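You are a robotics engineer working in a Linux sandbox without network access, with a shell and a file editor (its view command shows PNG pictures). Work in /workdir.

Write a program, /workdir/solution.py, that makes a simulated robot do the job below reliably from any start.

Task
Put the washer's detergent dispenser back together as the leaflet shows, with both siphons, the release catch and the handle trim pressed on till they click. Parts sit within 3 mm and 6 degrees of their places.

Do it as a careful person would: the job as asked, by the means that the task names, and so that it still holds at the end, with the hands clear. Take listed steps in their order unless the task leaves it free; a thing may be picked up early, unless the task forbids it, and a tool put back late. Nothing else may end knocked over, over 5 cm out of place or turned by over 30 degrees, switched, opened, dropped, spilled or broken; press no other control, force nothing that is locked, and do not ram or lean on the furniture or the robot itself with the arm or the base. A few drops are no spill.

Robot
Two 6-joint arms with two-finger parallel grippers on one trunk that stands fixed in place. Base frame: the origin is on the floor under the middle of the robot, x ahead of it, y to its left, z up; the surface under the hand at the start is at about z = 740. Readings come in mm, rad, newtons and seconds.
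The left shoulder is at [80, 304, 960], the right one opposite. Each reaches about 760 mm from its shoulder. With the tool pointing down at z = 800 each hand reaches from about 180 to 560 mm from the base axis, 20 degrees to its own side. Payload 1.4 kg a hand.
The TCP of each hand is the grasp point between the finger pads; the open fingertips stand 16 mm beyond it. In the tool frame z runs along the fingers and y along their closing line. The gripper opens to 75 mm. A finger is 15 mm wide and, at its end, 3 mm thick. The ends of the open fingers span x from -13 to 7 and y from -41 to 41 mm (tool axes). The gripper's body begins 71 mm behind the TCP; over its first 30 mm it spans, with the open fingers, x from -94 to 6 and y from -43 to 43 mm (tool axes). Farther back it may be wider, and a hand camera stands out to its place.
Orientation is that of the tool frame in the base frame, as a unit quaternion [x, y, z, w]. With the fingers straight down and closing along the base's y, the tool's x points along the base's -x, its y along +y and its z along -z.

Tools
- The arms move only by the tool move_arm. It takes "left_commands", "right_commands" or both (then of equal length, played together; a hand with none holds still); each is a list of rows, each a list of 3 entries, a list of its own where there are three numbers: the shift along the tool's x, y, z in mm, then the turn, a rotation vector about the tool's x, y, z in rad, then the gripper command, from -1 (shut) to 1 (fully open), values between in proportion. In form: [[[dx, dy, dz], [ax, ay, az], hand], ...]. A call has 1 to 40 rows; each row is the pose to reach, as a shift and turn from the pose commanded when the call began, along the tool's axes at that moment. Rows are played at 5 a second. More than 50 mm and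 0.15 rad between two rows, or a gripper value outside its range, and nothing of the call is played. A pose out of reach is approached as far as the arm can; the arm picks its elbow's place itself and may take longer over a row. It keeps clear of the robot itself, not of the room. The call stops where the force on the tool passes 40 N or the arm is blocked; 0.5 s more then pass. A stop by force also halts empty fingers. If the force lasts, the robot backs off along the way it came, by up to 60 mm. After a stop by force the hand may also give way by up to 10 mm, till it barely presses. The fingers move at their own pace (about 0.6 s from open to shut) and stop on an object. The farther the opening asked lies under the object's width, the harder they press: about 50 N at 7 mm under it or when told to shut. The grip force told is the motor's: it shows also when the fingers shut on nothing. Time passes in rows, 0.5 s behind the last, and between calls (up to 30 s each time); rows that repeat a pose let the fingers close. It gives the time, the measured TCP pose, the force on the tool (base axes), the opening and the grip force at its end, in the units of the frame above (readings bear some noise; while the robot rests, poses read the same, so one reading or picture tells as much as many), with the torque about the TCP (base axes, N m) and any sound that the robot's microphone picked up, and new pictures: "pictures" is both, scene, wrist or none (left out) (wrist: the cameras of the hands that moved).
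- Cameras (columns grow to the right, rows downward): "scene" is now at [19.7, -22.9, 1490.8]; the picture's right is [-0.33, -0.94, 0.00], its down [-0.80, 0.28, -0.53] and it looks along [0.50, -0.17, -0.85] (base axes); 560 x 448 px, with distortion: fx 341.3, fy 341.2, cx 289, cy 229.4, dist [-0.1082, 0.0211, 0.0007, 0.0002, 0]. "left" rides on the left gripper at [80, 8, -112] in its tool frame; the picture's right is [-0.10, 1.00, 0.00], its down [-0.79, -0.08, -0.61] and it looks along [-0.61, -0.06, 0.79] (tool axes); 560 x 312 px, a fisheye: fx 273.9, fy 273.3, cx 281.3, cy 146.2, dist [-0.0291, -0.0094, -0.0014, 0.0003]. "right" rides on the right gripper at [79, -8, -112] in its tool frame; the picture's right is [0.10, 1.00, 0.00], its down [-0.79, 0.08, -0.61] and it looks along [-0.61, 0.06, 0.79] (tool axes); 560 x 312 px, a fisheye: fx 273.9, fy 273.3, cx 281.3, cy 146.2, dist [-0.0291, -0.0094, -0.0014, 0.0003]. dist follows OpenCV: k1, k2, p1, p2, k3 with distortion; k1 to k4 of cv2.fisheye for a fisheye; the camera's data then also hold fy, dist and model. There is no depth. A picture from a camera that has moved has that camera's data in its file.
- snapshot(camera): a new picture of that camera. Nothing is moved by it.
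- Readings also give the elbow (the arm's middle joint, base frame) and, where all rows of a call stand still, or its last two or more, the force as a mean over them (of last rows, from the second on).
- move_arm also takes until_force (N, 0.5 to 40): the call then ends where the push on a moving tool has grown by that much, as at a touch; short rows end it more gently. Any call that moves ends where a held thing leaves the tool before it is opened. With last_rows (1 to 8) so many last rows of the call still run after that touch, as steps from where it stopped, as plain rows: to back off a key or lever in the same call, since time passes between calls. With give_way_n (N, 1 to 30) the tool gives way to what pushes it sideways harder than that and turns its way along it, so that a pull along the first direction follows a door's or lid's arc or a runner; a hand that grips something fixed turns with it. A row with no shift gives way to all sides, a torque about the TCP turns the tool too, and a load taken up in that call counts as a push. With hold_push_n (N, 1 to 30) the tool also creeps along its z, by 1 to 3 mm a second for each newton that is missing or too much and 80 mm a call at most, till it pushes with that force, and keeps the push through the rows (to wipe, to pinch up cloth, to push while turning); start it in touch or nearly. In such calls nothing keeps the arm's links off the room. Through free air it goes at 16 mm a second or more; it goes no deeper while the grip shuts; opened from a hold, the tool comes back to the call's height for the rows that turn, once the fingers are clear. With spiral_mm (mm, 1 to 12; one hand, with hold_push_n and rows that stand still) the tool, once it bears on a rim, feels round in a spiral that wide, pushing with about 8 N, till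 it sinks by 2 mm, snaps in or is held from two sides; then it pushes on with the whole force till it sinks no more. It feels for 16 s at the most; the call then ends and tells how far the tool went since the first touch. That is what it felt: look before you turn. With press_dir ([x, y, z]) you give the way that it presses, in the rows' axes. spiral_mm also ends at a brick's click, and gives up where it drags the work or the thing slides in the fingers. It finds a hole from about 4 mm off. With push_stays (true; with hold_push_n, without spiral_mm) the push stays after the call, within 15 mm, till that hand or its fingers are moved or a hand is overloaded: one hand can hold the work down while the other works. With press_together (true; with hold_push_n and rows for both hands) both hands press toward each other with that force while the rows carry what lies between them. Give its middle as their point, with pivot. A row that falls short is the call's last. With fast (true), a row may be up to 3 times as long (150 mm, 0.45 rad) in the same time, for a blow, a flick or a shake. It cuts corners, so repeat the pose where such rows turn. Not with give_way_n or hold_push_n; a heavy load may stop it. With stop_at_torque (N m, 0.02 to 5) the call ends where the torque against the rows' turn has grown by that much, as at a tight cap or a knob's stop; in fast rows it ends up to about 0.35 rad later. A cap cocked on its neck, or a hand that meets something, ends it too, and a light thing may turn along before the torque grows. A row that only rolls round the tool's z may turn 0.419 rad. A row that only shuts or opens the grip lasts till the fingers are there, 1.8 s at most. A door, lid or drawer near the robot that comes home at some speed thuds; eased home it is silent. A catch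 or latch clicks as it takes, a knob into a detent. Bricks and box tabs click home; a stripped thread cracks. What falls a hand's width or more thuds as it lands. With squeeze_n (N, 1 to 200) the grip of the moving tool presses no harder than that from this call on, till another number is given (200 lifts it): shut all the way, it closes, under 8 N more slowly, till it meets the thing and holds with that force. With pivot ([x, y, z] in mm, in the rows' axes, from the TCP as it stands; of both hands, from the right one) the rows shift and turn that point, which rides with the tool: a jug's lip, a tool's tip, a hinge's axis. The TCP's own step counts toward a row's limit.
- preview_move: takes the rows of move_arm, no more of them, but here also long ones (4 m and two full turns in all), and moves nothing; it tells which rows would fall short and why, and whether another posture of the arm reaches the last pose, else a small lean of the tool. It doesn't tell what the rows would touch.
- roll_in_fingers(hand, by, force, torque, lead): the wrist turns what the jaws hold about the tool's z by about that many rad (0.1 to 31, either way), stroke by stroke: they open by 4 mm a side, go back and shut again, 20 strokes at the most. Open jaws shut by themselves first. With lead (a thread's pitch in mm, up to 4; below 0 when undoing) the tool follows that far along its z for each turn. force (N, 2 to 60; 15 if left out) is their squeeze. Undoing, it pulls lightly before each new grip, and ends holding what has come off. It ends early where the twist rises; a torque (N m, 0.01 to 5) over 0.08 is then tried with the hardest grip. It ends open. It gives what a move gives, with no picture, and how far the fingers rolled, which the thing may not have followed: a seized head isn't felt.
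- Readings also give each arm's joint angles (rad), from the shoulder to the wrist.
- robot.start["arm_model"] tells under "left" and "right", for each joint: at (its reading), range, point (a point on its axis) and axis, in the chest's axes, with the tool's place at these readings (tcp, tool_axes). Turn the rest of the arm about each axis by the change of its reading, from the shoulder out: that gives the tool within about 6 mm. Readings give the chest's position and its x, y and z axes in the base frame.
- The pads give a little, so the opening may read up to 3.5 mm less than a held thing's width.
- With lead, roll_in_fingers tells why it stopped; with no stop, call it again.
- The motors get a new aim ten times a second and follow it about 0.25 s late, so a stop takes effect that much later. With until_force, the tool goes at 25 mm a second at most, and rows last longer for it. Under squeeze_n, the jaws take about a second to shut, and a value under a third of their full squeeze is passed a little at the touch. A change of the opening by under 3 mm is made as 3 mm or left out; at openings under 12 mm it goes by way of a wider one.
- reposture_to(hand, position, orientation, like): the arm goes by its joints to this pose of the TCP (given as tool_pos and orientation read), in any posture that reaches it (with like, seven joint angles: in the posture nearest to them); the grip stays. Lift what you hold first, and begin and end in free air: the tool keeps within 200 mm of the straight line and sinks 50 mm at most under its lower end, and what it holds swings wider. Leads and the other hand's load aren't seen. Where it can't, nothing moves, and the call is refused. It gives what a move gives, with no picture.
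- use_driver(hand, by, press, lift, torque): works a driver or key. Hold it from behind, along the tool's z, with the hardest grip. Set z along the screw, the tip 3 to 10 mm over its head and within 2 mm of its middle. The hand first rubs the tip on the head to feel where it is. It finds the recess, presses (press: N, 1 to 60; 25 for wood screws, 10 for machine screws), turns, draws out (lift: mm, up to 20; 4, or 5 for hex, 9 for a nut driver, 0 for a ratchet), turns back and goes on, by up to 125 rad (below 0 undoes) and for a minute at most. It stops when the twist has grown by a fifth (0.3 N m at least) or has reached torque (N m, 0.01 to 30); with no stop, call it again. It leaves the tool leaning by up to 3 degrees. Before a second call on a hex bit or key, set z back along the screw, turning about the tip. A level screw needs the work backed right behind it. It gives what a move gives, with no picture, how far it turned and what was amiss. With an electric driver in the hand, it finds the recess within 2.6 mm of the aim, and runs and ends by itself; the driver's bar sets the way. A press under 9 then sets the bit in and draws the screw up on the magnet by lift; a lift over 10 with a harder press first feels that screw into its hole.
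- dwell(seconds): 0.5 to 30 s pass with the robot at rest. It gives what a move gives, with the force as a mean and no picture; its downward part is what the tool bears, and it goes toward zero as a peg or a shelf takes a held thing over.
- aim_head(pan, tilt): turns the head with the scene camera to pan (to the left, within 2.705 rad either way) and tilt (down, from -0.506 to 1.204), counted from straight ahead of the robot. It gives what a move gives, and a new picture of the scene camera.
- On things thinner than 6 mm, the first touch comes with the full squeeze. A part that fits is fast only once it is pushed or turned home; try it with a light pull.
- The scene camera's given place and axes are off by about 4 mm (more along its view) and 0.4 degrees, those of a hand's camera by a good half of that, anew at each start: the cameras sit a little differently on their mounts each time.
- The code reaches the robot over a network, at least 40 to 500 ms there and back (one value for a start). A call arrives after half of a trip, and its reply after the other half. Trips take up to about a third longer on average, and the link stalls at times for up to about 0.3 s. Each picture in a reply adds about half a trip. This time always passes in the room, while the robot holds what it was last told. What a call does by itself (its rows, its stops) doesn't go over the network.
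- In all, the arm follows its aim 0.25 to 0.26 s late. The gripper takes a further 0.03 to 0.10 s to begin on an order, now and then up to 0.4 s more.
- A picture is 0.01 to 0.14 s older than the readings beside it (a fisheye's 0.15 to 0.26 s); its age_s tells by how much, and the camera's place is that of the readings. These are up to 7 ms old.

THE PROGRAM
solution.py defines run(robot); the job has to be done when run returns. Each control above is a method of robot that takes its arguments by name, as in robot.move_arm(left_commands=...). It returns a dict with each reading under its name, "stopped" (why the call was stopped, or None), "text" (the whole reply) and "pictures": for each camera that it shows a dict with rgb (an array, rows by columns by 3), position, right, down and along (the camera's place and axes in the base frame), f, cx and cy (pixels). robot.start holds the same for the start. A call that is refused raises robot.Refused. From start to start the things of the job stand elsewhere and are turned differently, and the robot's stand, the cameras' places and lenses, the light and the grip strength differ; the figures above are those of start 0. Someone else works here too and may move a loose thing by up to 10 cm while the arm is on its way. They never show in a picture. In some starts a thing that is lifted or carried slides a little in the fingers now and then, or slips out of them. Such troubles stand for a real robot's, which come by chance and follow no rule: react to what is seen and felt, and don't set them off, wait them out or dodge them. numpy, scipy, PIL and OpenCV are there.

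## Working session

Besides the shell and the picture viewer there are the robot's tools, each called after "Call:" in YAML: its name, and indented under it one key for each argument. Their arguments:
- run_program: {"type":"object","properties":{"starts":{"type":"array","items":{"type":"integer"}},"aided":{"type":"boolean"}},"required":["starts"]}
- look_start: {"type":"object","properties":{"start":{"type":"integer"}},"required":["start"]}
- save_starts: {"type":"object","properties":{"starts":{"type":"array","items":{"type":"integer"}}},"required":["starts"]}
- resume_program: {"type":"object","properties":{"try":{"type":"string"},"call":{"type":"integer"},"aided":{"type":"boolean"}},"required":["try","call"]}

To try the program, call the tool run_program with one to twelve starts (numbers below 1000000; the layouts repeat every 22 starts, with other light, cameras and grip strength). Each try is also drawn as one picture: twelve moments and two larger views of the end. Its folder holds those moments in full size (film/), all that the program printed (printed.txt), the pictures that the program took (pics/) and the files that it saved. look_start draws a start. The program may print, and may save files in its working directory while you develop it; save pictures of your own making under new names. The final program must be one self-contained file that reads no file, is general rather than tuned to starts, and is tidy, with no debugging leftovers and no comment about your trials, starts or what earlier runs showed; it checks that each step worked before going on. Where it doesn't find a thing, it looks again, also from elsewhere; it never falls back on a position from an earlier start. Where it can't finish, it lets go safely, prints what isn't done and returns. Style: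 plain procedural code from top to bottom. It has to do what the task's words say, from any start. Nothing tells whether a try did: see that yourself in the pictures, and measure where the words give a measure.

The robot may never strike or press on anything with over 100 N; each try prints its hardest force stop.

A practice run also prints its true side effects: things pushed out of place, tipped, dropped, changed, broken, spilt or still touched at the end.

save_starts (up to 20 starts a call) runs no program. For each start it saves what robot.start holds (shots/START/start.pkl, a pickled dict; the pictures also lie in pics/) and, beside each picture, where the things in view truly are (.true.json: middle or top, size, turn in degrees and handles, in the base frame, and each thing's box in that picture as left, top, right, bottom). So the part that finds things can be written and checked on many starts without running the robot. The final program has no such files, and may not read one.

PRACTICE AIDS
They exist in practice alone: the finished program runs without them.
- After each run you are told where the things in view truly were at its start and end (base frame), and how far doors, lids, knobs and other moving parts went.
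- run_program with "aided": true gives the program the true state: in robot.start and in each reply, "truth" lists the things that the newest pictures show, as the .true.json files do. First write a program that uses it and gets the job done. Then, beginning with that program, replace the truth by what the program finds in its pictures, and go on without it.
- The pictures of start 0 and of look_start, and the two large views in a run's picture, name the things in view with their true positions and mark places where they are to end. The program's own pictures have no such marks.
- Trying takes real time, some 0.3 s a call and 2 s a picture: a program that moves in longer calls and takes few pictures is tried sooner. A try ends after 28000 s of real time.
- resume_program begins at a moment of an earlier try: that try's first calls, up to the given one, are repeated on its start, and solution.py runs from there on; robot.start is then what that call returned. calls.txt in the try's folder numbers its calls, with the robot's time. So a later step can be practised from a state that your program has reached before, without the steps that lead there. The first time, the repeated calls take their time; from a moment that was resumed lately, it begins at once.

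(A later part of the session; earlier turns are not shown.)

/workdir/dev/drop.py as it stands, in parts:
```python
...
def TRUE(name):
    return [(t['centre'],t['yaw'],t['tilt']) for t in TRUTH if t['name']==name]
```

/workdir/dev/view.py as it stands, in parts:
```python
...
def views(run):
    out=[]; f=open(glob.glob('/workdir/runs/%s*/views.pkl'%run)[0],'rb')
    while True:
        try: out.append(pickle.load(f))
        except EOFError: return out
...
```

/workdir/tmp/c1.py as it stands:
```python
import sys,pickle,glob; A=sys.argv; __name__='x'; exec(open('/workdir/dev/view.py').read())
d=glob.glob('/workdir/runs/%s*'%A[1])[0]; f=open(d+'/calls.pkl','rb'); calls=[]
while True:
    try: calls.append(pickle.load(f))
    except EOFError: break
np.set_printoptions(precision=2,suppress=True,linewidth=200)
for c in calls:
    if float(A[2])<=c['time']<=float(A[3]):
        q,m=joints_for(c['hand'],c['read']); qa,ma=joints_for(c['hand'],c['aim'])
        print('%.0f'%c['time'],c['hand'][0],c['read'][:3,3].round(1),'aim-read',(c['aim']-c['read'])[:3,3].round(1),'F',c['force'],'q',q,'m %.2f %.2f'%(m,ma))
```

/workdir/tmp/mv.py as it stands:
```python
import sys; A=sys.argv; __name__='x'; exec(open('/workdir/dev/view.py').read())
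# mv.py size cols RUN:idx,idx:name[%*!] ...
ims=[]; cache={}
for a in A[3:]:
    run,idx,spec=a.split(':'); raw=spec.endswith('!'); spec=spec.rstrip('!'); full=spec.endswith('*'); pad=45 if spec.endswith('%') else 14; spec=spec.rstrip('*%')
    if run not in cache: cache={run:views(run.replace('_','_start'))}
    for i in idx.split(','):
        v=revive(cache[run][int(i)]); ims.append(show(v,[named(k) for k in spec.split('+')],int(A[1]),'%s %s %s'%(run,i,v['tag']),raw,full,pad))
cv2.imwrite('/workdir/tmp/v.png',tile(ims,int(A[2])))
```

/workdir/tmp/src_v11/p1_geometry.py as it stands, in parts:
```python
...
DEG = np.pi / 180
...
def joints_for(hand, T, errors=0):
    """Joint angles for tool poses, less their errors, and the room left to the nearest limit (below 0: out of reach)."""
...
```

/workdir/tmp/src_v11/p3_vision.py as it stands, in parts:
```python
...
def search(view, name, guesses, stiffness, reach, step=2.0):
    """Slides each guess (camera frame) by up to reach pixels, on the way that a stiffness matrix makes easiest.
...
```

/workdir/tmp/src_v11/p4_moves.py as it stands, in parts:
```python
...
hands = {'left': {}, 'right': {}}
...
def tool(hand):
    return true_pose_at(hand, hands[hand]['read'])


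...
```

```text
start 405: the program ran to its end; ended at 1149 s after 404 calls; force stops 1, the hardest at 40 N; side effects: none; picture: runs/058_start405/film.png
truly, at the start (base frame, mm): detergent dispenser middle [639.0, -108.0, 768.0], turned -88.0 degrees; gel flap middle [474.0, 176.0, 779.0], turned -79.0 degrees; bleach baffle middle [494.0, 78.0, 779.0], turned -79.0 degrees; softener cover middle [518.0, -450.0, 753.0], turned 141.0 degrees; front panel middle [646.0, 181.0, 780.0], turned -162.0 degrees; blue siphon middle [626.0, -303.0, 749.0], turned -135.0 degrees; green siphon middle [464.0, -211.0, 749.0], turned 138.0 degrees; release catch middle [375.0, -300.0, 751.0], turned -136.0 degrees; handle trim middle [422.0, -87.0, 747.0], turned -168.0 degrees; drying mat middle [629.0, -108.0, 741.0], turned -88.0 degrees
truly, at the end (base frame, mm): detergent dispenser middle [405.0, -82.0, 767.0], turned -62.0 degrees; gel flap middle [424.0, -22.0, 779.0], turned -62.0 degrees; bleach baffle middle [441.0, -126.0, 778.0], turned -62.0 degrees; softener cover middle [452.0, -69.0, 799.0], turned 118.0 degrees; front panel middle [318.0, -127.0, 778.0], turned -62.0 degrees; green siphon middle [480.0, -105.0, 767.0], turned -59.0 degrees; release catch middle [456.0, -6.0, 794.0], turned -64.0 degrees; handle trim middle [311.0, -131.0, 814.0], turned 118.0 degrees
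................................................................................................................................................................................................................................................................................................................................................................................................................................................................................................................................................................................................................................................................................................................................................................................................................................................................................................................................................................................................................................................................................................................................................................................................................................................................................................................................................................................................................................................................................................................................................................................................................................................................................................................................................................................................................................................................................................................................................................................................................................................................................................................................................................................................................................................................................................................................................................................................................................................................................................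...................................................................................................

start 406: the program ran to its end; ended at 1007 s after 349 calls; force stops 0; side effects: none; picture: runs/058_start406/film.png
truly, at the start (base frame, mm): detergent dispenser middle [574.0, 35.0, 768.0], turned -88.0 degrees; gel flap middle [366.0, 364.0, 779.0], turned -85.0 degrees; bleach baffle middle [375.0, 264.0, 779.0], turned -85.0 degrees; softener cover middle [636.0, -295.0, 753.0], turned -39.0 degrees; front panel middle [456.0, 322.0, 782.0], turned -85.0 degrees; blue siphon middle [369.0, 13.0, 749.0], turned 77.0 degrees; green siphon middle [570.0, -105.0, 749.0], turned 170.0 degrees; release catch middle [505.0, -180.0, 751.0], turned -142.0 degrees; handle trim middle [350.0, -197.0, 747.0], turned -43.0 degrees; slotted rest middle [410.0, 318.0, 750.0], turned -85.0 degrees; drying mat middle [564.0, 34.0, 741.0], turned -88.0 degrees
truly, at the end (base frame, mm): detergent dispenser middle [367.0, 0.0, 767.0], turned -160.0 degrees; gel flap middle [423.0, -27.0, 779.0], turned 20.0 degrees; bleach baffle middle [319.0, -30.0, 777.0], turned -160.0 degrees; softener cover middle [372.0, -50.0, 799.0], turned 20.0 degrees; front panel middle [333.0, 92.0, 779.0], turned -160.0 degrees; green siphon middle [334.0, -71.0, 766.0], turned 156.0 degrees; release catch middle [436.0, -61.0, 794.0], turned 21.0 degrees; handle trim middle [330.0, 99.0, 816.0], turned 20.0 degrees; slotted rest middle [410.0, 318.0, 750.0], turned -85.0 degrees
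................................................................................................................................................................................................................................................................................................................................................................................................................................................................................................................................................................................................................................................................................................................................................................................................................................................................................................................................................................................................................................................................................................................................................................................................................................................................................................................................................................................................................................................................................................................................................................................................................................................................................................................................................................................................................................................................................................................................................................................................................................................................................................................................................................................................................................................................................................................................................................................................................................................................................................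...................................................................................................

start 407: the program ran to its end; ended at 1108 s after 367 calls; force stops 0; side effects: none; picture: runs/058_start407/film.png
truly, at the start (base frame, mm): detergent dispenser middle [616.0, 58.0, 768.0], turned -102.0 degrees; gel flap middle [501.0, 400.0, 779.0], turned -81.0 degrees; bleach baffle middle [516.0, 302.0, 779.0], turned -81.0 degrees; softener cover middle [722.0, -229.0, 753.0], turned -109.0 degrees; front panel middle [346.0, 284.0, 776.0], turned -82.0 degrees; blue siphon middle [397.0, 75.0, 749.0], turned 164.0 degrees; green siphon middle [387.0, 155.0, 749.0], turned -9.0 degrees; release catch middle [410.0, -11.0, 751.0], turned -128.0 degrees; handle trim middle [563.0, -149.0, 747.0], turned -155.0 degrees; slotted rest middle [548.0, 357.0, 750.0], turned -81.0 degrees; drying mat middle [607.0, 60.0, 741.0], turned -102.0 degrees
truly, at the end (base frame, mm): detergent dispenser middle [368.0, -41.0, 765.0], turned -160.0 degrees; gel flap middle [426.0, -68.0, 776.0], turned 20.0 degrees; bleach baffle middle [320.0, -71.0, 776.0], turned -160.0 degrees; softener cover middle [375.0, -90.0, 797.0], turned -160.0 degrees; front panel middle [336.0, 51.0, 778.0], turned -160.0 degrees; green siphon middle [336.0, -112.0, 765.0], turned -163.0 degrees; release catch middle [438.0, -102.0, 791.0], turned -160.0 degrees; handle trim middle [333.0, 58.0, 815.0], turned -160.0 degrees; slotted rest middle [548.0, 357.0, 750.0], turned -81.0 degrees
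................................................................................................................................................................................................................................................................................................................................................................................................................................................................................................................................................................................................................................................................................................................................................................................................................................................................................................................................................................................................................................................................................................................................................................................................................................................................................................................................................................................................................................................................................................................................................................................................................................................................................................................................................................................................................................................................................................................................................................................................................................................................................................................................................................................................................................................................................................................................................................................................................................................................................................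...................................................................................................

start 410: the program ran to its end; ended at 1828 s after 471 calls; force stops 0; side effects: none; picture: runs/058_start410/film.png
truly, at the start (base frame, mm): detergent dispenser middle [542.0, 242.0, 768.0], turned -88.0 degrees; gel flap middle [528.0, 570.0, 779.0], turned -124.0 degrees; bleach baffle middle [472.0, 487.0, 779.0], turned -124.0 degrees; softener cover middle [654.0, 10.0, 753.0], turned 53.0 degrees; front panel middle [307.0, 285.0, 776.0], turned -81.0 degrees; blue siphon middle [549.0, -13.0, 749.0], turned -159.0 degrees; green siphon middle [337.0, -99.0, 749.0], turned 13.0 degrees; release catch middle [711.0, -89.0, 751.0], turned 67.0 degrees; handle trim middle [477.0, 64.0, 747.0], turned 134.0 degrees; drying mat middle [532.0, 242.0, 741.0], turned -88.0 degrees; slotted rest middle [533.0, 506.0, 750.0], turned -124.0 degrees
truly, at the end (base frame, mm): detergent dispenser middle [461.0, 242.0, 768.0], turned -180.0 degrees; gel flap middle [506.0, 197.0, 779.0], turned 180.0 degrees; bleach baffle middle [406.0, 230.0, 779.0], turned 180.0 degrees; softener cover middle [450.0, 194.0, 800.0], turned 0.0 degrees; front panel middle [460.0, 340.0, 781.0], turned -180.0 degrees; green siphon middle [406.0, 186.0, 768.0], turned 16.0 degrees; release catch middle [505.0, 161.0, 794.0], turned -179.0 degrees; handle trim middle [460.0, 347.0, 818.0], turned -180.0 degrees; slotted rest middle [533.0, 506.0, 750.0], turned -124.0 degrees
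................................................................................................................................................................................................................................................................................................................................................................................................................................................................................................................................................................................................................................................................................................................................................................................................................................................................................................................................................................................................................................................................................................................................................................................................................................................................................................................................................................................................................................................................................................................................................................................................................................................................................................................................................................................................................................................................................................................................................................................................................................................................................................................................................................................................................................................................................................................................................................................................................................................................................................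...................................................................................................

start 413: the program ran to its end; ended at 1116 s after 389 calls; force stops 0; side effects: none; picture: runs/058_start413/film.png
truly, at the start (base frame, mm): detergent dispenser middle [622.0, -127.0, 768.0], turned -135.0 degrees; gel flap middle [763.0, 135.0, 779.0], turned -133.0 degrees; bleach baffle middle [695.0, 62.0, 779.0], turned -133.0 degrees; softener cover middle [279.0, -374.0, 753.0], turned -45.0 degrees; front panel middle [552.0, 166.0, 776.0], turned 8.0 degrees; blue siphon middle [519.0, -378.0, 749.0], turned 135.0 degrees; green siphon middle [494.0, -279.0, 749.0], turned 87.0 degrees; release catch middle [283.0, -290.0, 751.0], turned -31.0 degrees; handle trim middle [424.0, 6.0, 747.0], turned 13.0 degrees; drying mat middle [615.0, -120.0, 741.0], turned -135.0 degrees
truly, at the end (base frame, mm): detergent dispenser middle [399.0, -167.0, 767.0], turned -161.0 degrees; gel flap middle [455.0, -195.0, 779.0], turned -161.0 degrees; bleach baffle middle [351.0, -196.0, 777.0], turned -161.0 degrees; softener cover middle [404.0, -216.0, 798.0], turned 19.0 degrees; front panel middle [366.0, -75.0, 780.0], turned -161.0 degrees; green siphon middle [366.0, -238.0, 765.0], turned 157.0 degrees; release catch middle [468.0, -229.0, 793.0], turned 21.0 degrees; handle trim middle [363.0, -68.0, 816.0], turned 20.0 degrees
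................................................................................................................................................................................................................................................................................................................................................................................................................................................................................................................................................................................................................................................................................................................................................................................................................................................................................................................................................................................................................................................................................................................................................................................................................................................................................................................................................................................................................................................................................................................................................................................................................................................................................................................................................................................................................................................................................................................................................................................................................................................................................................................................................................................................................................................................................................................................................................................................................................................................................................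...................................................................................................

start 414: the program ran to its end; ended at 1156 s after 400 calls; force stops 0; side effects: none; picture: runs/058_start414/film.png
truly, at the start (base frame, mm): detergent dispenser middle [450.0, 8.0, 767.0], turned -131.0 degrees; gel flap middle [732.0, 12.0, 779.0], turned -132.0 degrees; bleach baffle middle [666.0, -63.0, 779.0], turned -132.0 degrees; softener cover middle [203.0, -208.0, 753.0], turned -50.0 degrees; front panel middle [623.0, 118.0, 776.0], turned -79.0 degrees; blue siphon middle [317.0, -96.0, 749.0], turned -171.0 degrees; green siphon middle [390.0, -332.0, 749.0], turned 99.0 degrees; release catch middle [350.0, -420.0, 751.0], turned 41.0 degrees; handle trim middle [308.0, -234.0, 747.0], turned -128.0 degrees; drying mat middle [544.0, -191.0, 741.0], turned -135.0 degrees; leaflet middle [704.0, -413.0, 873.0], turned -147.0 degrees
truly, at the end (base frame, mm): detergent dispenser middle [431.0, -81.0, 767.0], turned -161.0 degrees; gel flap middle [488.0, -109.0, 780.0], turned -161.0 degrees; bleach baffle middle [382.0, -110.0, 778.0], turned -161.0 degrees; softener cover middle [436.0, -130.0, 800.0], turned -162.0 degrees; front panel middle [399.0, 12.0, 779.0], turned -161.0 degrees; green siphon middle [397.0, -152.0, 767.0], turned 148.0 degrees; release catch middle [499.0, -143.0, 795.0], turned -162.0 degrees; handle trim middle [397.0, 19.0, 815.0], turned -161.0 degrees
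................................................................................................................................................................................................................................................................................................................................................................................................................................................................................................................................................................................................................................................................................................................................................................................................................................................................................................................................................................................................................................................................................................................................................................................................................................................................................................................................................................................................................................................................................................................................................................................................................................................................................................................................................................................................................................................................................................................................................................................................................................................................................................................................................................................................................................................................................................................................................................................................................................................................................................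...................................................................................................
```

```bash
cd /workdir && python dev/sum.py 058 && cat > tmp/end058.txt <<'E'
396 520 -240 768 20|464 -212 779 -160|569 -210 779 20|514 -189 800 19|554 -332 781 20|553 -169 768 45|451 -179 794 18|556 -338 818 19
397 400 161 765 -161|457 133 776 -160|353 131 776 19|406 112 797 -161|367 253 778 -161|367 90 765 73|469 99 791 -161|365 259 815 -161
398 429 -264 767 -93|476 -222 780 -93|438 -320 779 87|476 -277 800 88|331 -259 778 -93|483 -322 768 47|511 -224 795 -93|323 -259 814 88
400 372 -79 767 -20|345 -22 778 -20|428 -87 779 -20|398 -36 799 160|337 -170 779 -20|443 -45 767 147|358 12 793 -21|334 -177 815 160
402 368 -161 767 -20|342 -104 778 -20|423 -169 780 160|394 -119 800 -21|333 -252 780 -20|439 -127 768 53|354 -69 793 159|329 -259 816 160
403 460 161 768 -19|434 218 779 160|516 155 781 161|486 203 801 -19|427 70 780 -19|531 196 770 154|445 253 794 162|424 63 817 161
405 405 -82 767 -62|424 -22 779 -62|441 -126 778 -62|452 -69 799 118|318 -127 778 -62|480 -105 767 -59|456 -6 794 -64|311 -131 814 118
406 367 0 767 -160|423 -27 779 20|319 -30 777 -160|372 -50 799 20|333 92 779 -160|334 -71 766 156|436 -61 794 21|330 99 816 20
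407 368 -41 765 -160|426 -68 776 20|320 -71 776 -160|375 -90 797 -160|336 51 778 -160|336 -112 765 -163|438 -102 791 -160|333 58 815 -160
410 461 242 768 -180|506 197 779 180|406 230 779 180|450 194 800 0|460 340 781 -180|406 186 768 16|505 161 794 -179|460 347 818 -180
413 399 -167 767 -161|455 -195 779 -161|351 -196 777 -161|404 -216 798 19|366 -75 780 -161|366 -238 765 157|468 -229 793 21|363 -68 816 20
414 431 -81 767 -161|488 -109 780 -161|382 -110 778 -161|436 -130 800 -162|399 12 779 -161|397 -152 767 148|499 -143 795 -162|397 19 815 -161
E
python dev/chk.py tmp/end058.txt
```

```text
396 L0 bls:1@15 grs:2@20 soc:1 rec:1@19 gef:1 blb:1 frp:1 slid hat:3@12 All parts are fitted. t=1034
397 L1 bls:1@17 grs:1@13 soc:2 rec:2@15 gef:1 blb:1 frp:1 hat:3@16 All parts are fitted. t=1069
398 L2 bls:1@16 grs:1@15 soc:1 slid rec:1@15 gef:1 blb:1 STOP frp:3 hat:1@16 All parts are fitted. t=976
400 L4 bls:1@14 grs:1@18 slid soc:1 rec:2@21 gef:1 blb:3 slid frp:1 hat:2@19 All parts are fitted. t=952
402 L6 slid bls:1@10 slid slid grs:1@16 soc:3 rec:2@18 gef:1 blb:1 frp:1 hat:2@15 All parts are fitted. t=1040
403 L7 bls:1@21 slid grs:1@17 soc:1 SQ rec:1@16 gef:1 blb:1 frp:1 hat:1@14 All parts are fitted. t=1162
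405 L9 bls:1@13 STOP slid grs:2@12 soc:4 SQ rec:1@16 gef:1 blb:1 frp:1 hat:1@10 All parts are fitted. t=1148
406 L10 slid slid bls:1@18 grs:1@14 soc:10 rec:5@20 gef:1 blb:1 frp:1 hat:3@14 All parts are fitted. t=1006
407 L11 slid bls:1@15 grs:1@14 soc:3 rec:1@16 slid gef:1 blb:1 frp:1 hat:3@19 All parts are fitted. t=1107
410 L14 tight tight slid tight bls:1@17 slid grs:1@11 soc:1 tight tight slid rec:1@16 gef:1 blb:1 tight tight slid frp:1 hat:7@14 All parts are fitted. t=1825
413 L17 bls:1@19 grs:1@18 soc:1 slid rec:1@16 gef:1 NOMOVE slid blb:1 STOP BACK(0) LOST slid frp:1 hat:1@13 All parts are fitted. t=1115
414 L18 bls:1@10 grs:1@14 slid soc:5 rec:2@18 NOMOVE slid gef:1 slid blb:1 frp:1 hat:2@16 All parts are fitted. t=1154
396 worst 1.3 mm flap 2 deg catch tilt 0.0 [1.3 1.2 1.2 1.3 0.5 0.5 0.9]
397 worst 1.2 mm baffle 1 deg flap tilt 0.0 [0.7 1.2 0.9 0.9 0.5 0.2 0.6]
398 worst 1.3 mm flap 1 deg cover tilt 1.4 [1.3 1.3 0.7 1.  0.7 0.7 1.1]
400 worst 1.7 mm trim 1 deg catch tilt 0.6 [1.2 1.  1.5 1.2 1.1 0.8 1.7]
402 worst 1.8 mm trim 1 deg cover tilt 1.1 [1.2 1.6 0.9 1.  1.1 0.7 1.8]
403 worst 1.5 mm baffle 1 deg flap tilt 1.6 [1.5 1.5 0.5 0.5 0.7 0.7 0.7]
405 worst 1.5 mm trim 2 deg catch tilt 1.1 [0.6 0.7 1.5 0.9 0.7 0.9 1.5]
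406 worst 1.6 mm trim 1 deg catch tilt 1.1 [0.9 0.5 0.7 1.2 0.6 0.5 1.6]
407 worst 1.5 mm trim 0 deg flap tilt 0.0 [1.2 0.5 1.1 1.3 1.  0.8 1.5]
410 worst 1.4 mm trim 1 deg catch tilt 0.0 [0.8 0.6 1.1 1.1 0.3 0.7 1.4]
413 worst 1.8 mm trim 2 deg catch tilt 1.2 [0.9 1.1 1.4 0.8 0.8 1.  1.8]
414 worst 1.4 mm flap 1 deg cover tilt 1.2 [1.4 1.2 0.7 1.3 0.2 0.4 1.4]
```

```bash
cd /workdir && for s in 398 405 413; do echo == $s; grep -n -B6 -A7 "stopped" runs/058_start$s/printed.txt | grep -v "slid?" | cut -c1-200; done; echo == 410; grep -n "tight\|plan\|work pose\|SEATED\|^left\|^right" runs/058_start410/printed.txt | cut -c1-170
```

```text
== 398
208-#122 inspect front panel right 0.76 [338.8  -1.  776.6] [-0. -0.  1.]
209-#123 plan front panel 0.3 right w16+24 lean 0->-1 skew 0 roll -38->-70 m 0.60 0.78 to SEAT up [0. 0. 1.] yaw -2 gap 9
210-  pick 0.83 [-1.8  0.1 49.8][-0.2 -0.2  0.2] anchor [-0.3  0.2  0.3]
211-#124   pick 0.86 [ 3.6  2.3 20.1][-0.3  0.   0.1] anchor [-0.1  0.5  0.4]
212-#125   pick 0.74 [1.6 0.1 0.7][-0.2  0.1 -0.2] anchor [ 0.1 -0.2  0.6]
213-#126   shut 15.4 [1.3 0.  0.2][0.  0.1 0. ]
214:   >> stopped in row 6 (right hand): the held thing left the tool; the commanded pose is now the measured one [-0.4  0.5 -1.6] t=834
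215-inspect front panel right 0.89 [336.6  -4.6 777. ] [-0. -0.  1.]
216-#127 plan front panel 1.3 right w16+24 lean 0->-1 skew 0 roll -38->-70 m 0.61 0.78 to SEAT up [0. 0. 1.] yaw -2 gap 9
217-  pick 0.86 [-2.   2.  49.5][-0.2 -0.1 -0.5] anchor [-1.6  1.3  0.6]
218-#128   pick 0.84 [ 1.5  1.7 19.6][-0.2  0.  -0.1] anchor [-1.9  1.9  0.8]
219-#129   pick 0.77 [1.2 1.2 0. ][ 0.  -0.2 -0.1] anchor [-1.9  1.8  0.9]
220-#130   shut 15.4 [ 1.6  0.  -0.3][ 0.  -0.1  0. ]
== 405
105-#62   over spot 0.75 16.8 [-0.1  0.2 -0.3][-0.  -0.2  0.1]
106-#63   down [ 0.9  4.3 -0.1][ 0.1 -0.1 -0.5]
107-#64 inspect green siphon right 0.85 [ 570.1 -319.   749.2] [ 1. -0. -0.]
108-#65 mouth green siphon 35.0 0.30
109-plan green siphon 5.2 right w18+24 lean 49->-39 skew 0 roll 108->-70 m -0.03 -0.02 to [ 565. -315.] up [0. 0. 1.] yaw 180 gap 24
110-  pick 0.19 [  2.5 -57.9  47.1][  8.4  -3.7 -10.2] anchor [0. 0. 0.]
111:#66    >> right hand out of reach, approached as far as the arm can: row 4 (row 4: joint 4 at its end (1 is at the shoulder); short by 7.0 mm and 0.0 rad) | stops so far: 1, the hardest at 40 N | 
112-inspect green siphon right 0.85 [ 571.  -314.8  749.3] [1. 0. 0.]
113-#67 mouth green siphon 0.0 2.54
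114-plan green siphon 6.3 right w18+24 lean 0->0 skew 0 roll 86->26 m 0.23 0.03 to [ 580. -324.] up [1. 0. 0.] yaw 59 gap 24
115-  pick 0.91 [-3.4 -0.2 48.7][-0.2 -0.5  0.3] anchor [-1.4 -2.5  0.6]
116-#68   pick 0.92 [-0.4 -6.6 22.1][ 0.5  0.1 -2.5] anchor [-0.4 -3.2  0.8]
117-#69   pick 0.82 [ 0.9 -2.9 -0. ][0.1 0.3 0.5] anchor [-1.4 -2.8  0.8]
118-#70   pick 0.74 [ 1.7  2.7 -0.4][-0.7  0.2 -0.2] anchor [-0.6 -1.9  0.6]
== 413
247-  pick 0.89 [-0.9  1.  50.1][-0.1  0.2  0.5] anchor [ 1.7 -0.5 -0.6]
248-#145   pick 0.92 [-0.9 -1.1 19.6][ 0.1 -0.  -0.4] anchor [ 1.3  1.5 -1. ]
249-#146   pick 0.81 [-1.1 -1.1  2. ][ 0.3 -0.3 -0.4] anchor [ 0.8  0.3 -0.9]
250-#147   pick 0.75 [-1.4 -0.3  0.2][-0.1 -0.   0. ] anchor [ 1.   0.  -0.8]
251-#148   shut 15.4 [-1.3  0.  -0.6][ 0.  0. -0.]
252-  lifted 0.98 15.4 [-1.4 -0.1 -0. ][-0.1  0.   0.1]
253:#149    >> stopped in row 33 (right hand): the held thing left the tool; the commanded pose is now the measured one [ 0.6 -0.7  0. ] t=959
254-PUT BACK front panel
255-LOST front panel 0.0
256-#150 inspect front panel right 0.76 [387.9 -85.6 829.5] [-0. -0.  1.]
257-#151 plan front panel 0.9 right w16+24 lean 2->0 skew 0 roll 25->16 m 0.49 0.62 to SEAT up [-0. -0.  1.] yaw -71 gap 9
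258-  pick 0.86 [-2.1  2.  49.9][ 0.3  0.2 -0.4] anchor [ 0.1  1.  -1.2]
259-#152   pick 0.80 [ 2.5 -3.2 20.7][-0.1  0.8  0.2] anchor [ 0.1  0.9 -1.3]
260-#153   pick 0.63 [ 1.3 -2.3 -1.5][-0.1 -0.8  0.6] anchor [-1.1 -0.2  0.1]
== 410
12:#0 work pose: stay 130.9 move 23.9 there 22.4
13:left w4+24 lean 10->10 skew 0 roll 7->-83 m 0.67 0.61 to [460. 240.] up [0. 0. 1.] yaw -90 gap 24
27:#12 work pose: stay 22.2 move 23.6 there 22.2
35:plan blue siphon 6.5 right w18+24 lean 30->30 skew 0 roll 9->-78 m 0.65 0.68 to [ 385. -198.] up [1. 0. 0.] yaw 0 gap 24
49:plan blue siphon 4.6 left w18+24 lean 49->-39 skew 0 roll -30->88 m 0.99 0.52 to [295.   0.] up [0. 0. 1.] yaw 149 gap 24
50:tight route -350.1590970643522
54:plan blue siphon 5.6 left w18+24 lean 49->-39 skew 0 roll -31->88 m 0.98 0.52 to [295.   0.] up [0. 0. 1.] yaw 149 gap 24
55:tight route -350.1590970643522
71:plan blue siphon 1.2 left w18+24 lean 0->0 skew 0 roll 59->14 m 0.79 0.62 to SEAT up [-0. -0.  1.] yaw 90 gap 9
72:tight route -350.15909706435195
97:#49 SEATED blue siphon clicked True t=500
100:plan green siphon 5.6 right w18+24 lean 0->0 skew 0 roll 21->-33 m 0.94 0.78 to [ 439. -120.] up [1. 0. 0.] yaw 149 gap 24
113:plan green siphon 4.4 right w18+24 lean 49->-39 skew 0 roll -35->81 m 0.65 0.65 to [385.  -0.] up [0. 0. 1.] yaw 30 gap 24
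124:plan green siphon 1.1 left w18+24 lean 10->9 skew 0 roll -30->17 m 0.85 1.00 to SEAT up [0. 0. 1.] yaw -179 gap 9
145:#77 SEATED green siphon clicked True t=693
147:#78 plan softener cover 3.5 left w6+24 lean 50->50 skew 0 roll -8->-16 m 0.35 0.48 to [340.  45.] up [0. 0. 1.] yaw -60 gap 24
159:#86 plan softener cover 0.1 left w6+24 lean 0->0 skew 0 roll -15->-68 m 0.78 0.64 to SEAT up [-0.  0.  1.] yaw 90 gap 9
173:#96 SEATED softener cover clicked False t=804
176:tight route -350.48395213717004
178:#98 plan rake release catch 11.1 left w16+24 lean 0->0 skew 0 roll 91->-16 m 0.47 0.44 to [391.   3.] up [0. 0. 1.] yaw -150 gap 24 (array([ 0,  0, 50]), None)
191:#107 plan rake release catch 10.0 left w16+24 lean 59->59 skew 0 roll -14->-2 m 0.60 0.33 to [700. -16.] up [0. 0. 1.] yaw -120 gap 24 (array([20,  0, 60]), ('release
192:tight route -350.50722268024333
211:plan release catch 7.3 right w19+23 lean 51->49 skew 14 roll -46->-37 m 0.48 0.91 to [340.  45.] up [0. 0. 1.] yaw 0 gap 24
220:plan release catch 8.7 right w19+23 lean 51->49 skew 14 roll -46->-37 m 0.47 0.91 to [340.  45.] up [0. 0. 1.] yaw 0 gap 24
236:plan release catch 1.4 left w30+24 lean 0->0 skew 0 roll 36->101 m 0.84 0.29 to SEAT up [-0.  0.  1.] yaw -89 gap 9
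259:#146 SEATED release catch clicked True t=1261
261:#147 plan gel flap 1.0 left w4+24 lean 20->20 skew 0 roll 25->12 m 0.22 1.01 to SEAT up [ 0. -0.  1.] yaw 89 gap 9
275:#157 SEATED gel flap clicked False t=1319
277:#158 plan bleach baffle 0.0 left w4+24 lean 0->0 skew 0 roll 28->9 m 0.36 0.71 to SEAT up [ 0. -0.  1.] yaw 89 gap 9
293:#170 SEATED bleach baffle clicked False t=1384
296:#172 tight route -349.7476534228167
307:#182 plan front panel 8.4 left w8+24 lean -39->50 skew 0 roll 83->-13 m 0.60 0.32 to [346. 498.] up [0. 0. 1.] yaw -150 gap 24
308:tight route -349.6745414567615
319:#191 plan front panel 0.2 left w16+24 lean 0->0 skew 0 roll -88->-6 m 0.52 0.57 to SEAT up [-0. -0.  1.] yaw -90 gap 9
335:#201 SEATED front panel clicked False t=1671
337:#202 plan handle trim 1.2 left w16+24 lean 10->9 skew 0 roll -15->-6 m 0.55 0.77 to SEAT up [-0. -0.  1.] yaw 89 gap 9
372:#220 SEATED handle trim clicked True t=1805
```

```bash
cd /workdir && sed -n '200,235p;294,318p' runs/058_start410/printed.txt | grep -v "slid?" | cut -c1-150; python tmp/c1.py 058_start405 0 2000 | awk '$1>=455 && $1<=520' | head -0; grep -n "#66" runs/058_start405/printed.txt | cut -c150-400
```

```text
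  lifted 0.37 15.4 [-1.6 -0.  -0.4][-0.  -0.2  0. ]
    SLID
  over spot 0.72 15.4 [-0. -0.  0.][ 0.  0. -0.]
#114   down [-2.4  0.2  5.1][-0.2  0.5  0. ]
#115 #116   over spot 0.77 15.4 [-0.1  0.1 -0.2][-0.2  0.1  0.2]
#117   down [-2.2  0.6  5.5][0.3 0.6 0.1]
#118 inspect release catch right 1.00 [ 683.8 -153.7  750.8] [-0. -0.  1.]
#119 mouth release catch 22.0 0.08
plan release catch 7.3 right w19+23 lean 51->49 skew 14 roll -46->-37 m 0.48 0.91 to [340.  45.] up [0. 0. 1.] yaw 0 gap 24
  pick 0.96 [25.6  3.3 46. ][-0.6 -0.3 -0.2] anchor [0.  1.2 0.7]
#120   pick 0.90 [ 3.9 -4.8 17.6][-0.   0.1 -0.2] anchor [0.8 1.3 1.4]
#121   pick 0.84 [ 1.7 -5.8 -0. ][-2.1  0.2 -1.4] anchor [ 4.  -0.3  1.8]
#122   pick 0.00 [-27.7 -19.3 -16.9][ 2.8 -3.  -2.5] anchor [ 4.  -0.3  1.8]
#123   pick 0.03 [21.9 17.5  8.8][-2.3  1.6  1.7] anchor [ 4.  -0.3  1.8]
#124   shut 0.0 [21.9  0.   9.4][ 0.  2. -0.]
inspect release catch right 0.98 [ 683.8 -150.8  750.9] [0. 0. 1.]
#125 mouth release catch 22.0 0.13
plan release catch 8.7 right w19+23 lean 51->49 skew 14 roll -46->-37 m 0.47 0.91 to [340.  45.] up [0. 0. 1.] yaw 0 gap 24
  pick 0.97 [27.8  1.8 45.3][-0.9 -0.1 -0.2] anchor [ 0.7 -0.4  0. ]
#126   pick 0.96 [ 3.  -5.7 18.1][ 0.5 -0.4 -0.4] anchor [ 2.4 -0.4  0.9]
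#127   pick 0.97 [ 4.2 -1.5  2.4][-1.8  0.8 -0.2] anchor [ 4.  -1.7 -0.7]
#128   pick 0.19 [-3.1 -3.  -4.3][ 0.1 -0.7 -0.4] anchor [ 4.  -1.7 -0.7]
#129   pick 0.65 [ 0.8 -0.4 -0.9][ 0.2 -0.6 -1. ] anchor [ 2.6 -2.2 -3.4]
#130   shut 18.2 [0.5 0.  0.5][ 0.  -0.1 -0. ]
  lifted 0.02 18.2 [0.5 0.  0.5][ 0.  -0.1 -0. ]
  over spot 0.00 18.2 [-0.  0.  0.][0. 0. 0.]
#132   down [ -2.3   0.9 -15. ][ 0.4  0.8 -0. ]
#133 inspect release catch left 0.95 [335.3  57.7 751. ] [-0. -0.  1.]
#134 mouth release catch 22.0 0.10
inspect front panel right 0.18 [ 453.7 -248.9  776. ] [-0.  0.  1.]
#171 inspect front panel right 0.01 [539.6 -66.4 776.6] [-0. -0.  1.]
#172 tight route -349.7476534228167
room front panel 0.73 [533.6 233.1 828.8]
#173 inspect front panel left 0.44 [538.4 247.  827.4] [0. 0. 1.]
#174 inspect front panel left 0.58 [494.6 206.5 806. ] [-0. -1.  0.]
#175 room front panel 0.75 [533.8 233.  829. ]
#176 inspect front panel left 0.40 [511.4 246.2 828.8] [0. 0. 1.]
#177 inspect front panel left 0.64 [503.9 229.7 807. ] [ 0. -1. -0.]
#178 inspect front panel left 0.58 [501.3 221.  801.7] [ 0. -1.  0.]
#179 inspect front panel left 0.39 [479.5 257.5 807.6] [ 0. -1.  0.]
#180 room front panel 0.95 [311.9 -19.4 754.5]
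#181 inspect front panel right 0.94 [306.5 -17.2 752.6] [ 0.  1. -0.]
#182 plan front panel 8.4 left w8+24 lean -39->50 skew 0 roll 83->-13 m 0.60 0.32 to [346. 498.] up [0. 0. 1.] yaw -150 gap 24
tight route -349.6745414567615
  pick 0.95 [-15.6   1.9  48. ][-0.3  0.4  0.2] anchor [-1.3  0.1  0.8]
#183   pick 1.00 [-5.6 -0.4 17.8][-0.3  0.1  0.1] anchor [-1.2  0.2  1.1]
#184   pick 0.93 [ 0.2 -2.2  3.5][ 0.5 -0.9 -0.4] anchor [-1.1 -2.7  1.2]
#185   pick 0.88 [-1.5  0.9  1.9][ 0.3 -0.4 -0.2] anchor [-1.3 -4.2  1.3]
#186   pick 0.92 [-0.4 -0.4  2.7][ 0.2 -0.4 -0.2] anchor [-1.3 -5.5  1.4]
#187   shut 7.3 [-0.4 -0.   2.7][-0.  -0.5  0. ]
  lifted 0.94 7.3 [-0.1 -0.1  2.6][ 0.  -0.1 -0. ]
#188   over spot 0.83 7.3 [ 0.   0.  -0.2][0.1 0.  0. ]
#189   down [ 2.  -6.3  1.5][-1.5 -0.3 -0. ]
#190 inspect front panel left 0.79 [340.2 497.7 775.7] [ 0. -0.  1.]
 0.0 rad) | stops so far: 1, the hardest at 40 N | stopped in row 5 (right hand): the force on the tool passed its limit at 4 [ 4.2  1.9 -0.8] t=500
```

```bash
cd /workdir && python tmp/mv.py 380 4 058_410:118,119,121,122,123,124,129,130,131,132,133,134:"release catch*"; python - <<'E'
import sys; __name__='x'; exec(open('/workdir/dev/view.py').read())
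V=views('058_start410'); print([(k,round(V[k]['time'])) for k in (118,119,120,121,122,123,124,128,129,130,131,132,133)]); print(V[122]['hands']['right']['drift'][:6]/DEG,V[122]['hands']['right']['drift'][6:])
V=views('058_start405'); print([(k,round(V[k]['time'])) for k in (64,65,66,67)]); print(V[66]['hands']['right']['drift'][:6]/DEG,V[66]['hands']['right']['drift'][6:])
E
```

```text
[(118, 1039), (119, 1056), (120, 1074), (121, 1076), (122, 1079), (123, 1082), (124, 1086), (128, 1116), (129, 1119), (130, 1122), (131, 1127), (132, 1138), (133, 1160)]
[ 0.43 -1.18 -0.54 -6.26  1.35 -0.  ] [-32.33  -1.86  -4.77]
[(64, 479), (65, 489), (66, 499), (67, 513)]
[-0.13  0.69 -0.71  6.56 -0.48  2.21] [24.11 -4.13 -1.24]
```

View /workdir/tmp/v.png

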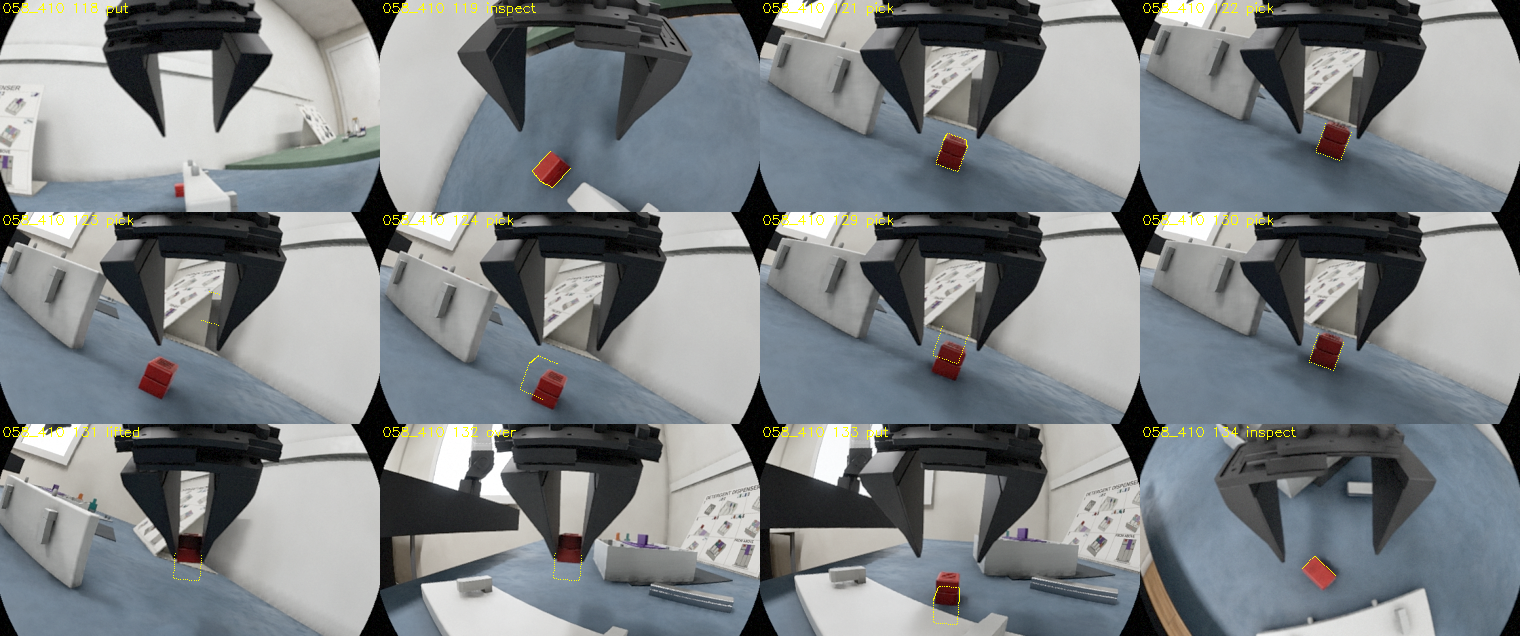

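```bash
cd /workdir
cat > tmp/u5.py <<'E'
import sys,zlib; A=sys.argv; __name__='x'; exec(open('/workdir/dev/view.py').read())
def stretch(h,T):
    q=joints_for(h,T)[0]; return q[2]
for run in sorted(glob.glob('/workdir/runs/%s_*'%A[1])):
    run=run.split('/')[-1]; V=views(run); k=0
    while k<len(V):
        if V[k]['tag']!='pick' or not V[k].get('move'): k+=1; continue
        j=k
        while j+1<len(V) and V[j+1]['tag']=='pick': j+=1
        mv=V[k]['move']; h=mv['hand']; offs=[]; qr=[]; qt=[]; mt=[]
        for d in V[k:j+1]:
            hands[h].update(d['hands'][h]); T=tool(h); offs.append(np.linalg.norm((d['places'][mv['name']]@mv['pick']-T)[:3,3])); qr.append(stretch(h,hands[h]['read'])); qt.append(stretch(h,T)); mt.append(joints_for(h,T)[1])
        ok=j+1<len(V) and V[j+1]['tag']=='lifted'
        if min(qr+qt)<0.85 or min(mt)<0.05:
            print(run[:3],run[-3:],k,mv['name'][:9].ljust(9),'read q3 %.2f-%.2f true q3 %.2f-%.2f m %.2f'%(min(qr),qr[-1],min(qt),qt[-1],min(mt)),'d4 %+.0f'%(hands[h]['drift'][3]/DEG),np.round(offs[2:]).astype(int),'' if ok else 'FAILED',flush=True)
        k=j+1
E
for r in 038 039 046 052 058; do (python tmp/u5.py $r > tmp/o_$r.txt 2>&1 &); done; sleep 100; cat tmp/o_038.txt tmp/o_039.txt tmp/o_046.txt tmp/o_052.txt tmp/o_058.txt | sort -k7 | awk '{print}' | sort -t' ' -k1,1 | python -c "
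import sys,re
L=[l.rstrip() for l in sys.stdin]
L.sort(key=lambda l: min(float(re.search(r'read q3 ([\d.]+)',l).group(1)),float(re.search(r'true q3 ([\d.]+)',l).group(1))) if 'read q3' in l else 0)
print(len(L)); print('\n'.join(L[:70]))"
```

```text
163
038 317 26 blue siph read q3 0.80-0.87 true q3 0.38-0.38 m -0.07 d4 +5 [7 3 3]
038 326 112 front pan read q3 0.68-0.74 true q3 0.38-0.43 m -0.02 d4 +2 [2 3 2]
038 326 121 gel flap  read q3 0.43-0.47 true q3 0.38-0.38 m -0.11 d4 +2 [5 4 2]
046 361 164 bleach ba read q3 0.76-0.84 true q3 0.38-0.47 m -0.02 d4 +7 [6 4 4]
046 370 112 front pan read q3 0.66-0.73 true q3 0.38-0.43 m -0.02 d4 +2 [2]
052 389 73 release c read q3 0.58-0.58 true q3 0.38-0.38 m -0.02 d4 +1 [2]
052 392 117 front pan read q3 0.68-0.69 true q3 0.38-0.38 m -0.01 d4 +2 [3 4 2]
058 405 146 bleach ba read q3 0.75-0.87 true q3 0.38-0.53 m -0.03 d4 +7 [ 8 10  2]
058 405 24 blue siph read q3 0.67-0.75 true q3 0.38-0.38 m -0.11 d4 +5 [9 4 2]
058 405 66 green sip read q3 0.62-0.62 true q3 0.38-0.38 m -0.12 d4 +7 [] FAILED
058 413 116 front pan read q3 0.59-0.66 true q3 0.38-0.39 m -0.02 d4 +0 [6 9 3]
058 414 111 front pan read q3 0.64-0.71 true q3 0.38-0.41 m -0.02 d4 +2 [2 2 4]
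039 345 73 release c read q3 0.66-0.66 true q3 0.39-0.39 m 0.01 d4 +1 [1]
058 403 145 handle tr read q3 0.43-0.56 true q3 0.80-0.86 m 0.11 d4 -4 [10  8  3]
039 332 90 gel flap  read q3 0.69-0.84 true q3 0.46-0.69 m 0.03 d4 +3 [5 3 3]
038 317 16 dispenser read q3 0.93-0.93 true q3 0.47-0.51 m 0.03 d4 +4 [2 6 5]
039 344 128 release c read q3 0.47-0.47 true q3 0.99-0.99 m 0.36 d4 -6 [ 7 29  5] FAILED
039 347 100 gel flap  read q3 0.70-0.76 true q3 0.47-0.57 m 0.04 d4 +2 [2 1]
058 397 137 front pan read q3 0.74-0.74 true q3 0.47-0.47 m 0.03 d4 +1 [8 6 2]
039 344 141 release c read q3 0.48-0.48 true q3 0.98-0.98 m 0.35 d4 -6 [ 3  4 15] FAILED
058 398 89 gel flap  read q3 0.71-0.83 true q3 0.48-0.67 m 0.04 d4 +3 [2 3 4]
058 410 120 release c read q3 0.48-0.51 true q3 0.99-1.00 m 0.35 d4 -6 [ 6 38 29] FAILED
058 413 95 gel flap  read q3 0.68-0.77 true q3 0.48-0.62 m 0.04 d4 +3 [3 3 3]
039 332 31 green sip read q3 0.82-0.87 true q3 0.53-0.63 m 0.05 d4 +3 [2 1]
058 410 126 release c read q3 0.54-0.54 true q3 1.01-1.01 m 0.38 d4 -6 [5 6 1]
052 385 93 softener  read q3 0.65-0.65 true q3 0.55-0.55 m 0.06 d4 +1 [5 1]
058 398 31 green sip read q3 0.84-0.85 true q3 0.55-0.58 m 0.06 d4 +3 [4 3 4]
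038 325 131 bleach ba read q3 0.71-0.74 true q3 0.57-0.60 m 0.07 d4 +3 [4 3 1]
046 369 129 bleach ba read q3 0.71-0.75 true q3 0.57-0.62 m 0.07 d4 +2 [5 5 4]
038 318 74 softener  read q3 0.86-0.90 true q3 0.58-0.66 m 0.08 d4 +2 [4 4 2]
046 361 27 blue siph read q3 0.91-0.92 true q3 0.58-0.61 m 0.08 d4 +6 [10  7  7]
052 391 113 gel flap  read q3 0.76-0.76 true q3 0.58-0.58 m 0.08 d4 +2 [1]
058 413 6 dispenser read q3 0.76-0.79 true q3 0.58-0.61 m 0.07 d4 +3 [4 1]
039 331 140 front pan read q3 0.79-0.79 true q3 0.59-0.59 m 0.08 d4 +1 [ 4 10  5]
058 406 69 softener  read q3 0.85-0.88 true q3 0.59-0.64 m 0.08 d4 +4 [3 1]
039 347 211 bleach ba read q3 0.75-0.75 true q3 0.60-0.61 m 0.09 d4 +2 [3 5 8]
046 369 102 gel flap  read q3 0.77-0.79 true q3 0.60-0.63 m 0.08 d4 +3 [3 1]
038 311 160 handle tr read q3 0.67-0.68 true q3 0.61-0.62 m 0.09 d4 +0 [2 1]
038 325 103 gel flap  read q3 0.77-0.79 true q3 0.61-0.65 m 0.09 d4 +3 [3 0]
039 345 61 softener  read q3 0.78-0.83 true q3 0.61-0.69 m 0.09 d4 +1 [2]
039 350 84 softener  read q3 0.89-0.92 true q3 0.61-0.66 m 0.09 d4 +4 [4 3 2]
052 394 86 softener  read q3 0.88-0.94 true q3 0.61-0.69 m 0.09 d4 +4 [2 2 2]
039 344 157 release c read q3 0.62-0.62 true q3 1.03-1.03 m 0.40 d4 -6 [14  9 11] FAILED
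046 355 148 handle tr read q3 0.67-0.73 true q3 0.62-0.69 m 0.09 d4 +0 [4 1]
038 325 6 dispenser read q3 0.79-0.84 true q3 0.63-0.68 m 0.10 d4 +3 [3 3 3]
052 389 59 softener  read q3 0.79-0.83 true q3 0.63-0.70 m 0.10 d4 +1 [4 4 4]
058 398 115 front pan read q3 0.72-0.72 true q3 0.63-0.63 m 0.10 d4 +0 [3 3 5]
038 318 21 dispenser read q3 0.85-0.88 true q3 0.64-0.67 m 0.10 d4 +4 [3 3 1]
046 362 18 dispenser read q3 0.83-0.86 true q3 0.64-0.69 m 0.10 d4 +2 [3 3 4]
046 362 74 softener  read q3 0.87-0.91 true q3 0.64-0.69 m 0.10 d4 +4 [3 3 1]
046 369 6 dispenser read q3 0.80-0.81 true q3 0.64-0.66 m 0.10 d4 +3 [3 1 2]
046 370 119 gel flap  read q3 0.81-0.82 true q3 0.64-0.66 m 0.10 d4 +2 [3 1]
052 377 129 handle tr read q3 0.70-0.70 true q3 0.64-0.64 m 0.10 d4 +1 [2]
058 406 20 dispenser read q3 0.85-0.86 true q3 0.64-0.66 m 0.10 d4 +2 [4 2]
038 308 13 dispenser read q3 0.83-0.91 true q3 0.65-0.75 m 0.11 d4 +3 [5 5 3]
052 392 168 front pan read q3 0.83-0.97 true q3 0.65-0.83 m 0.11 d4 +2 [2]
038 320 117 front pan read q3 0.81-0.81 true q3 0.66-0.66 m 0.11 d4 +1 [1]
039 343 89 release c read q3 0.84-0.84 true q3 0.66-0.66 m 0.11 d4 +5 [4 2 1]
039 350 20 dispenser read q3 0.67-0.67 true q3 0.66-0.66 m 0.11 d4 -1 [1]
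052 392 126 gel flap  read q3 0.82-0.85 true q3 0.66-0.70 m 0.12 d4 +2 [3 1]
052 394 18 dispenser read q3 0.69-0.69 true q3 0.67-0.67 m 0.12 d4 -1 [2 2 1]
058 414 120 gel flap  read q3 0.82-0.85 true q3 0.67-0.72 m 0.12 d4 +2 [4 3 1]
038 318 51 green sip read q3 0.89-1.05 true q3 0.68-0.89 m 0.12 d4 +3 [9 1]
039 331 162 front pan read q3 0.82-0.90 true q3 0.68-0.79 m 0.13 d4 +1 [5 8 2]
039 332 114 front pan read q3 0.77-0.79 true q3 0.68-0.71 m 0.13 d4 +0 [1]
038 318 44 green sip read q3 0.88-0.88 true q3 0.69-0.70 m 0.13 d4 +3 [2]
046 364 123 front pan read q3 0.81-0.81 true q3 0.69-0.69 m 0.13 d4 +1 [1]
046 370 160 front pan read q3 0.86-0.96 true q3 0.69-0.83 m 0.13 d4 +2 [4 3 1]
058 406 42 green sip read q3 0.89-0.89 true q3 0.70-0.70 m 0.14 d4 +3 [3 2]
039 343 28 dispenser read q3 0.74-0.74 true q3 0.71-0.71 m 0.14 d4 -0 [2]
```

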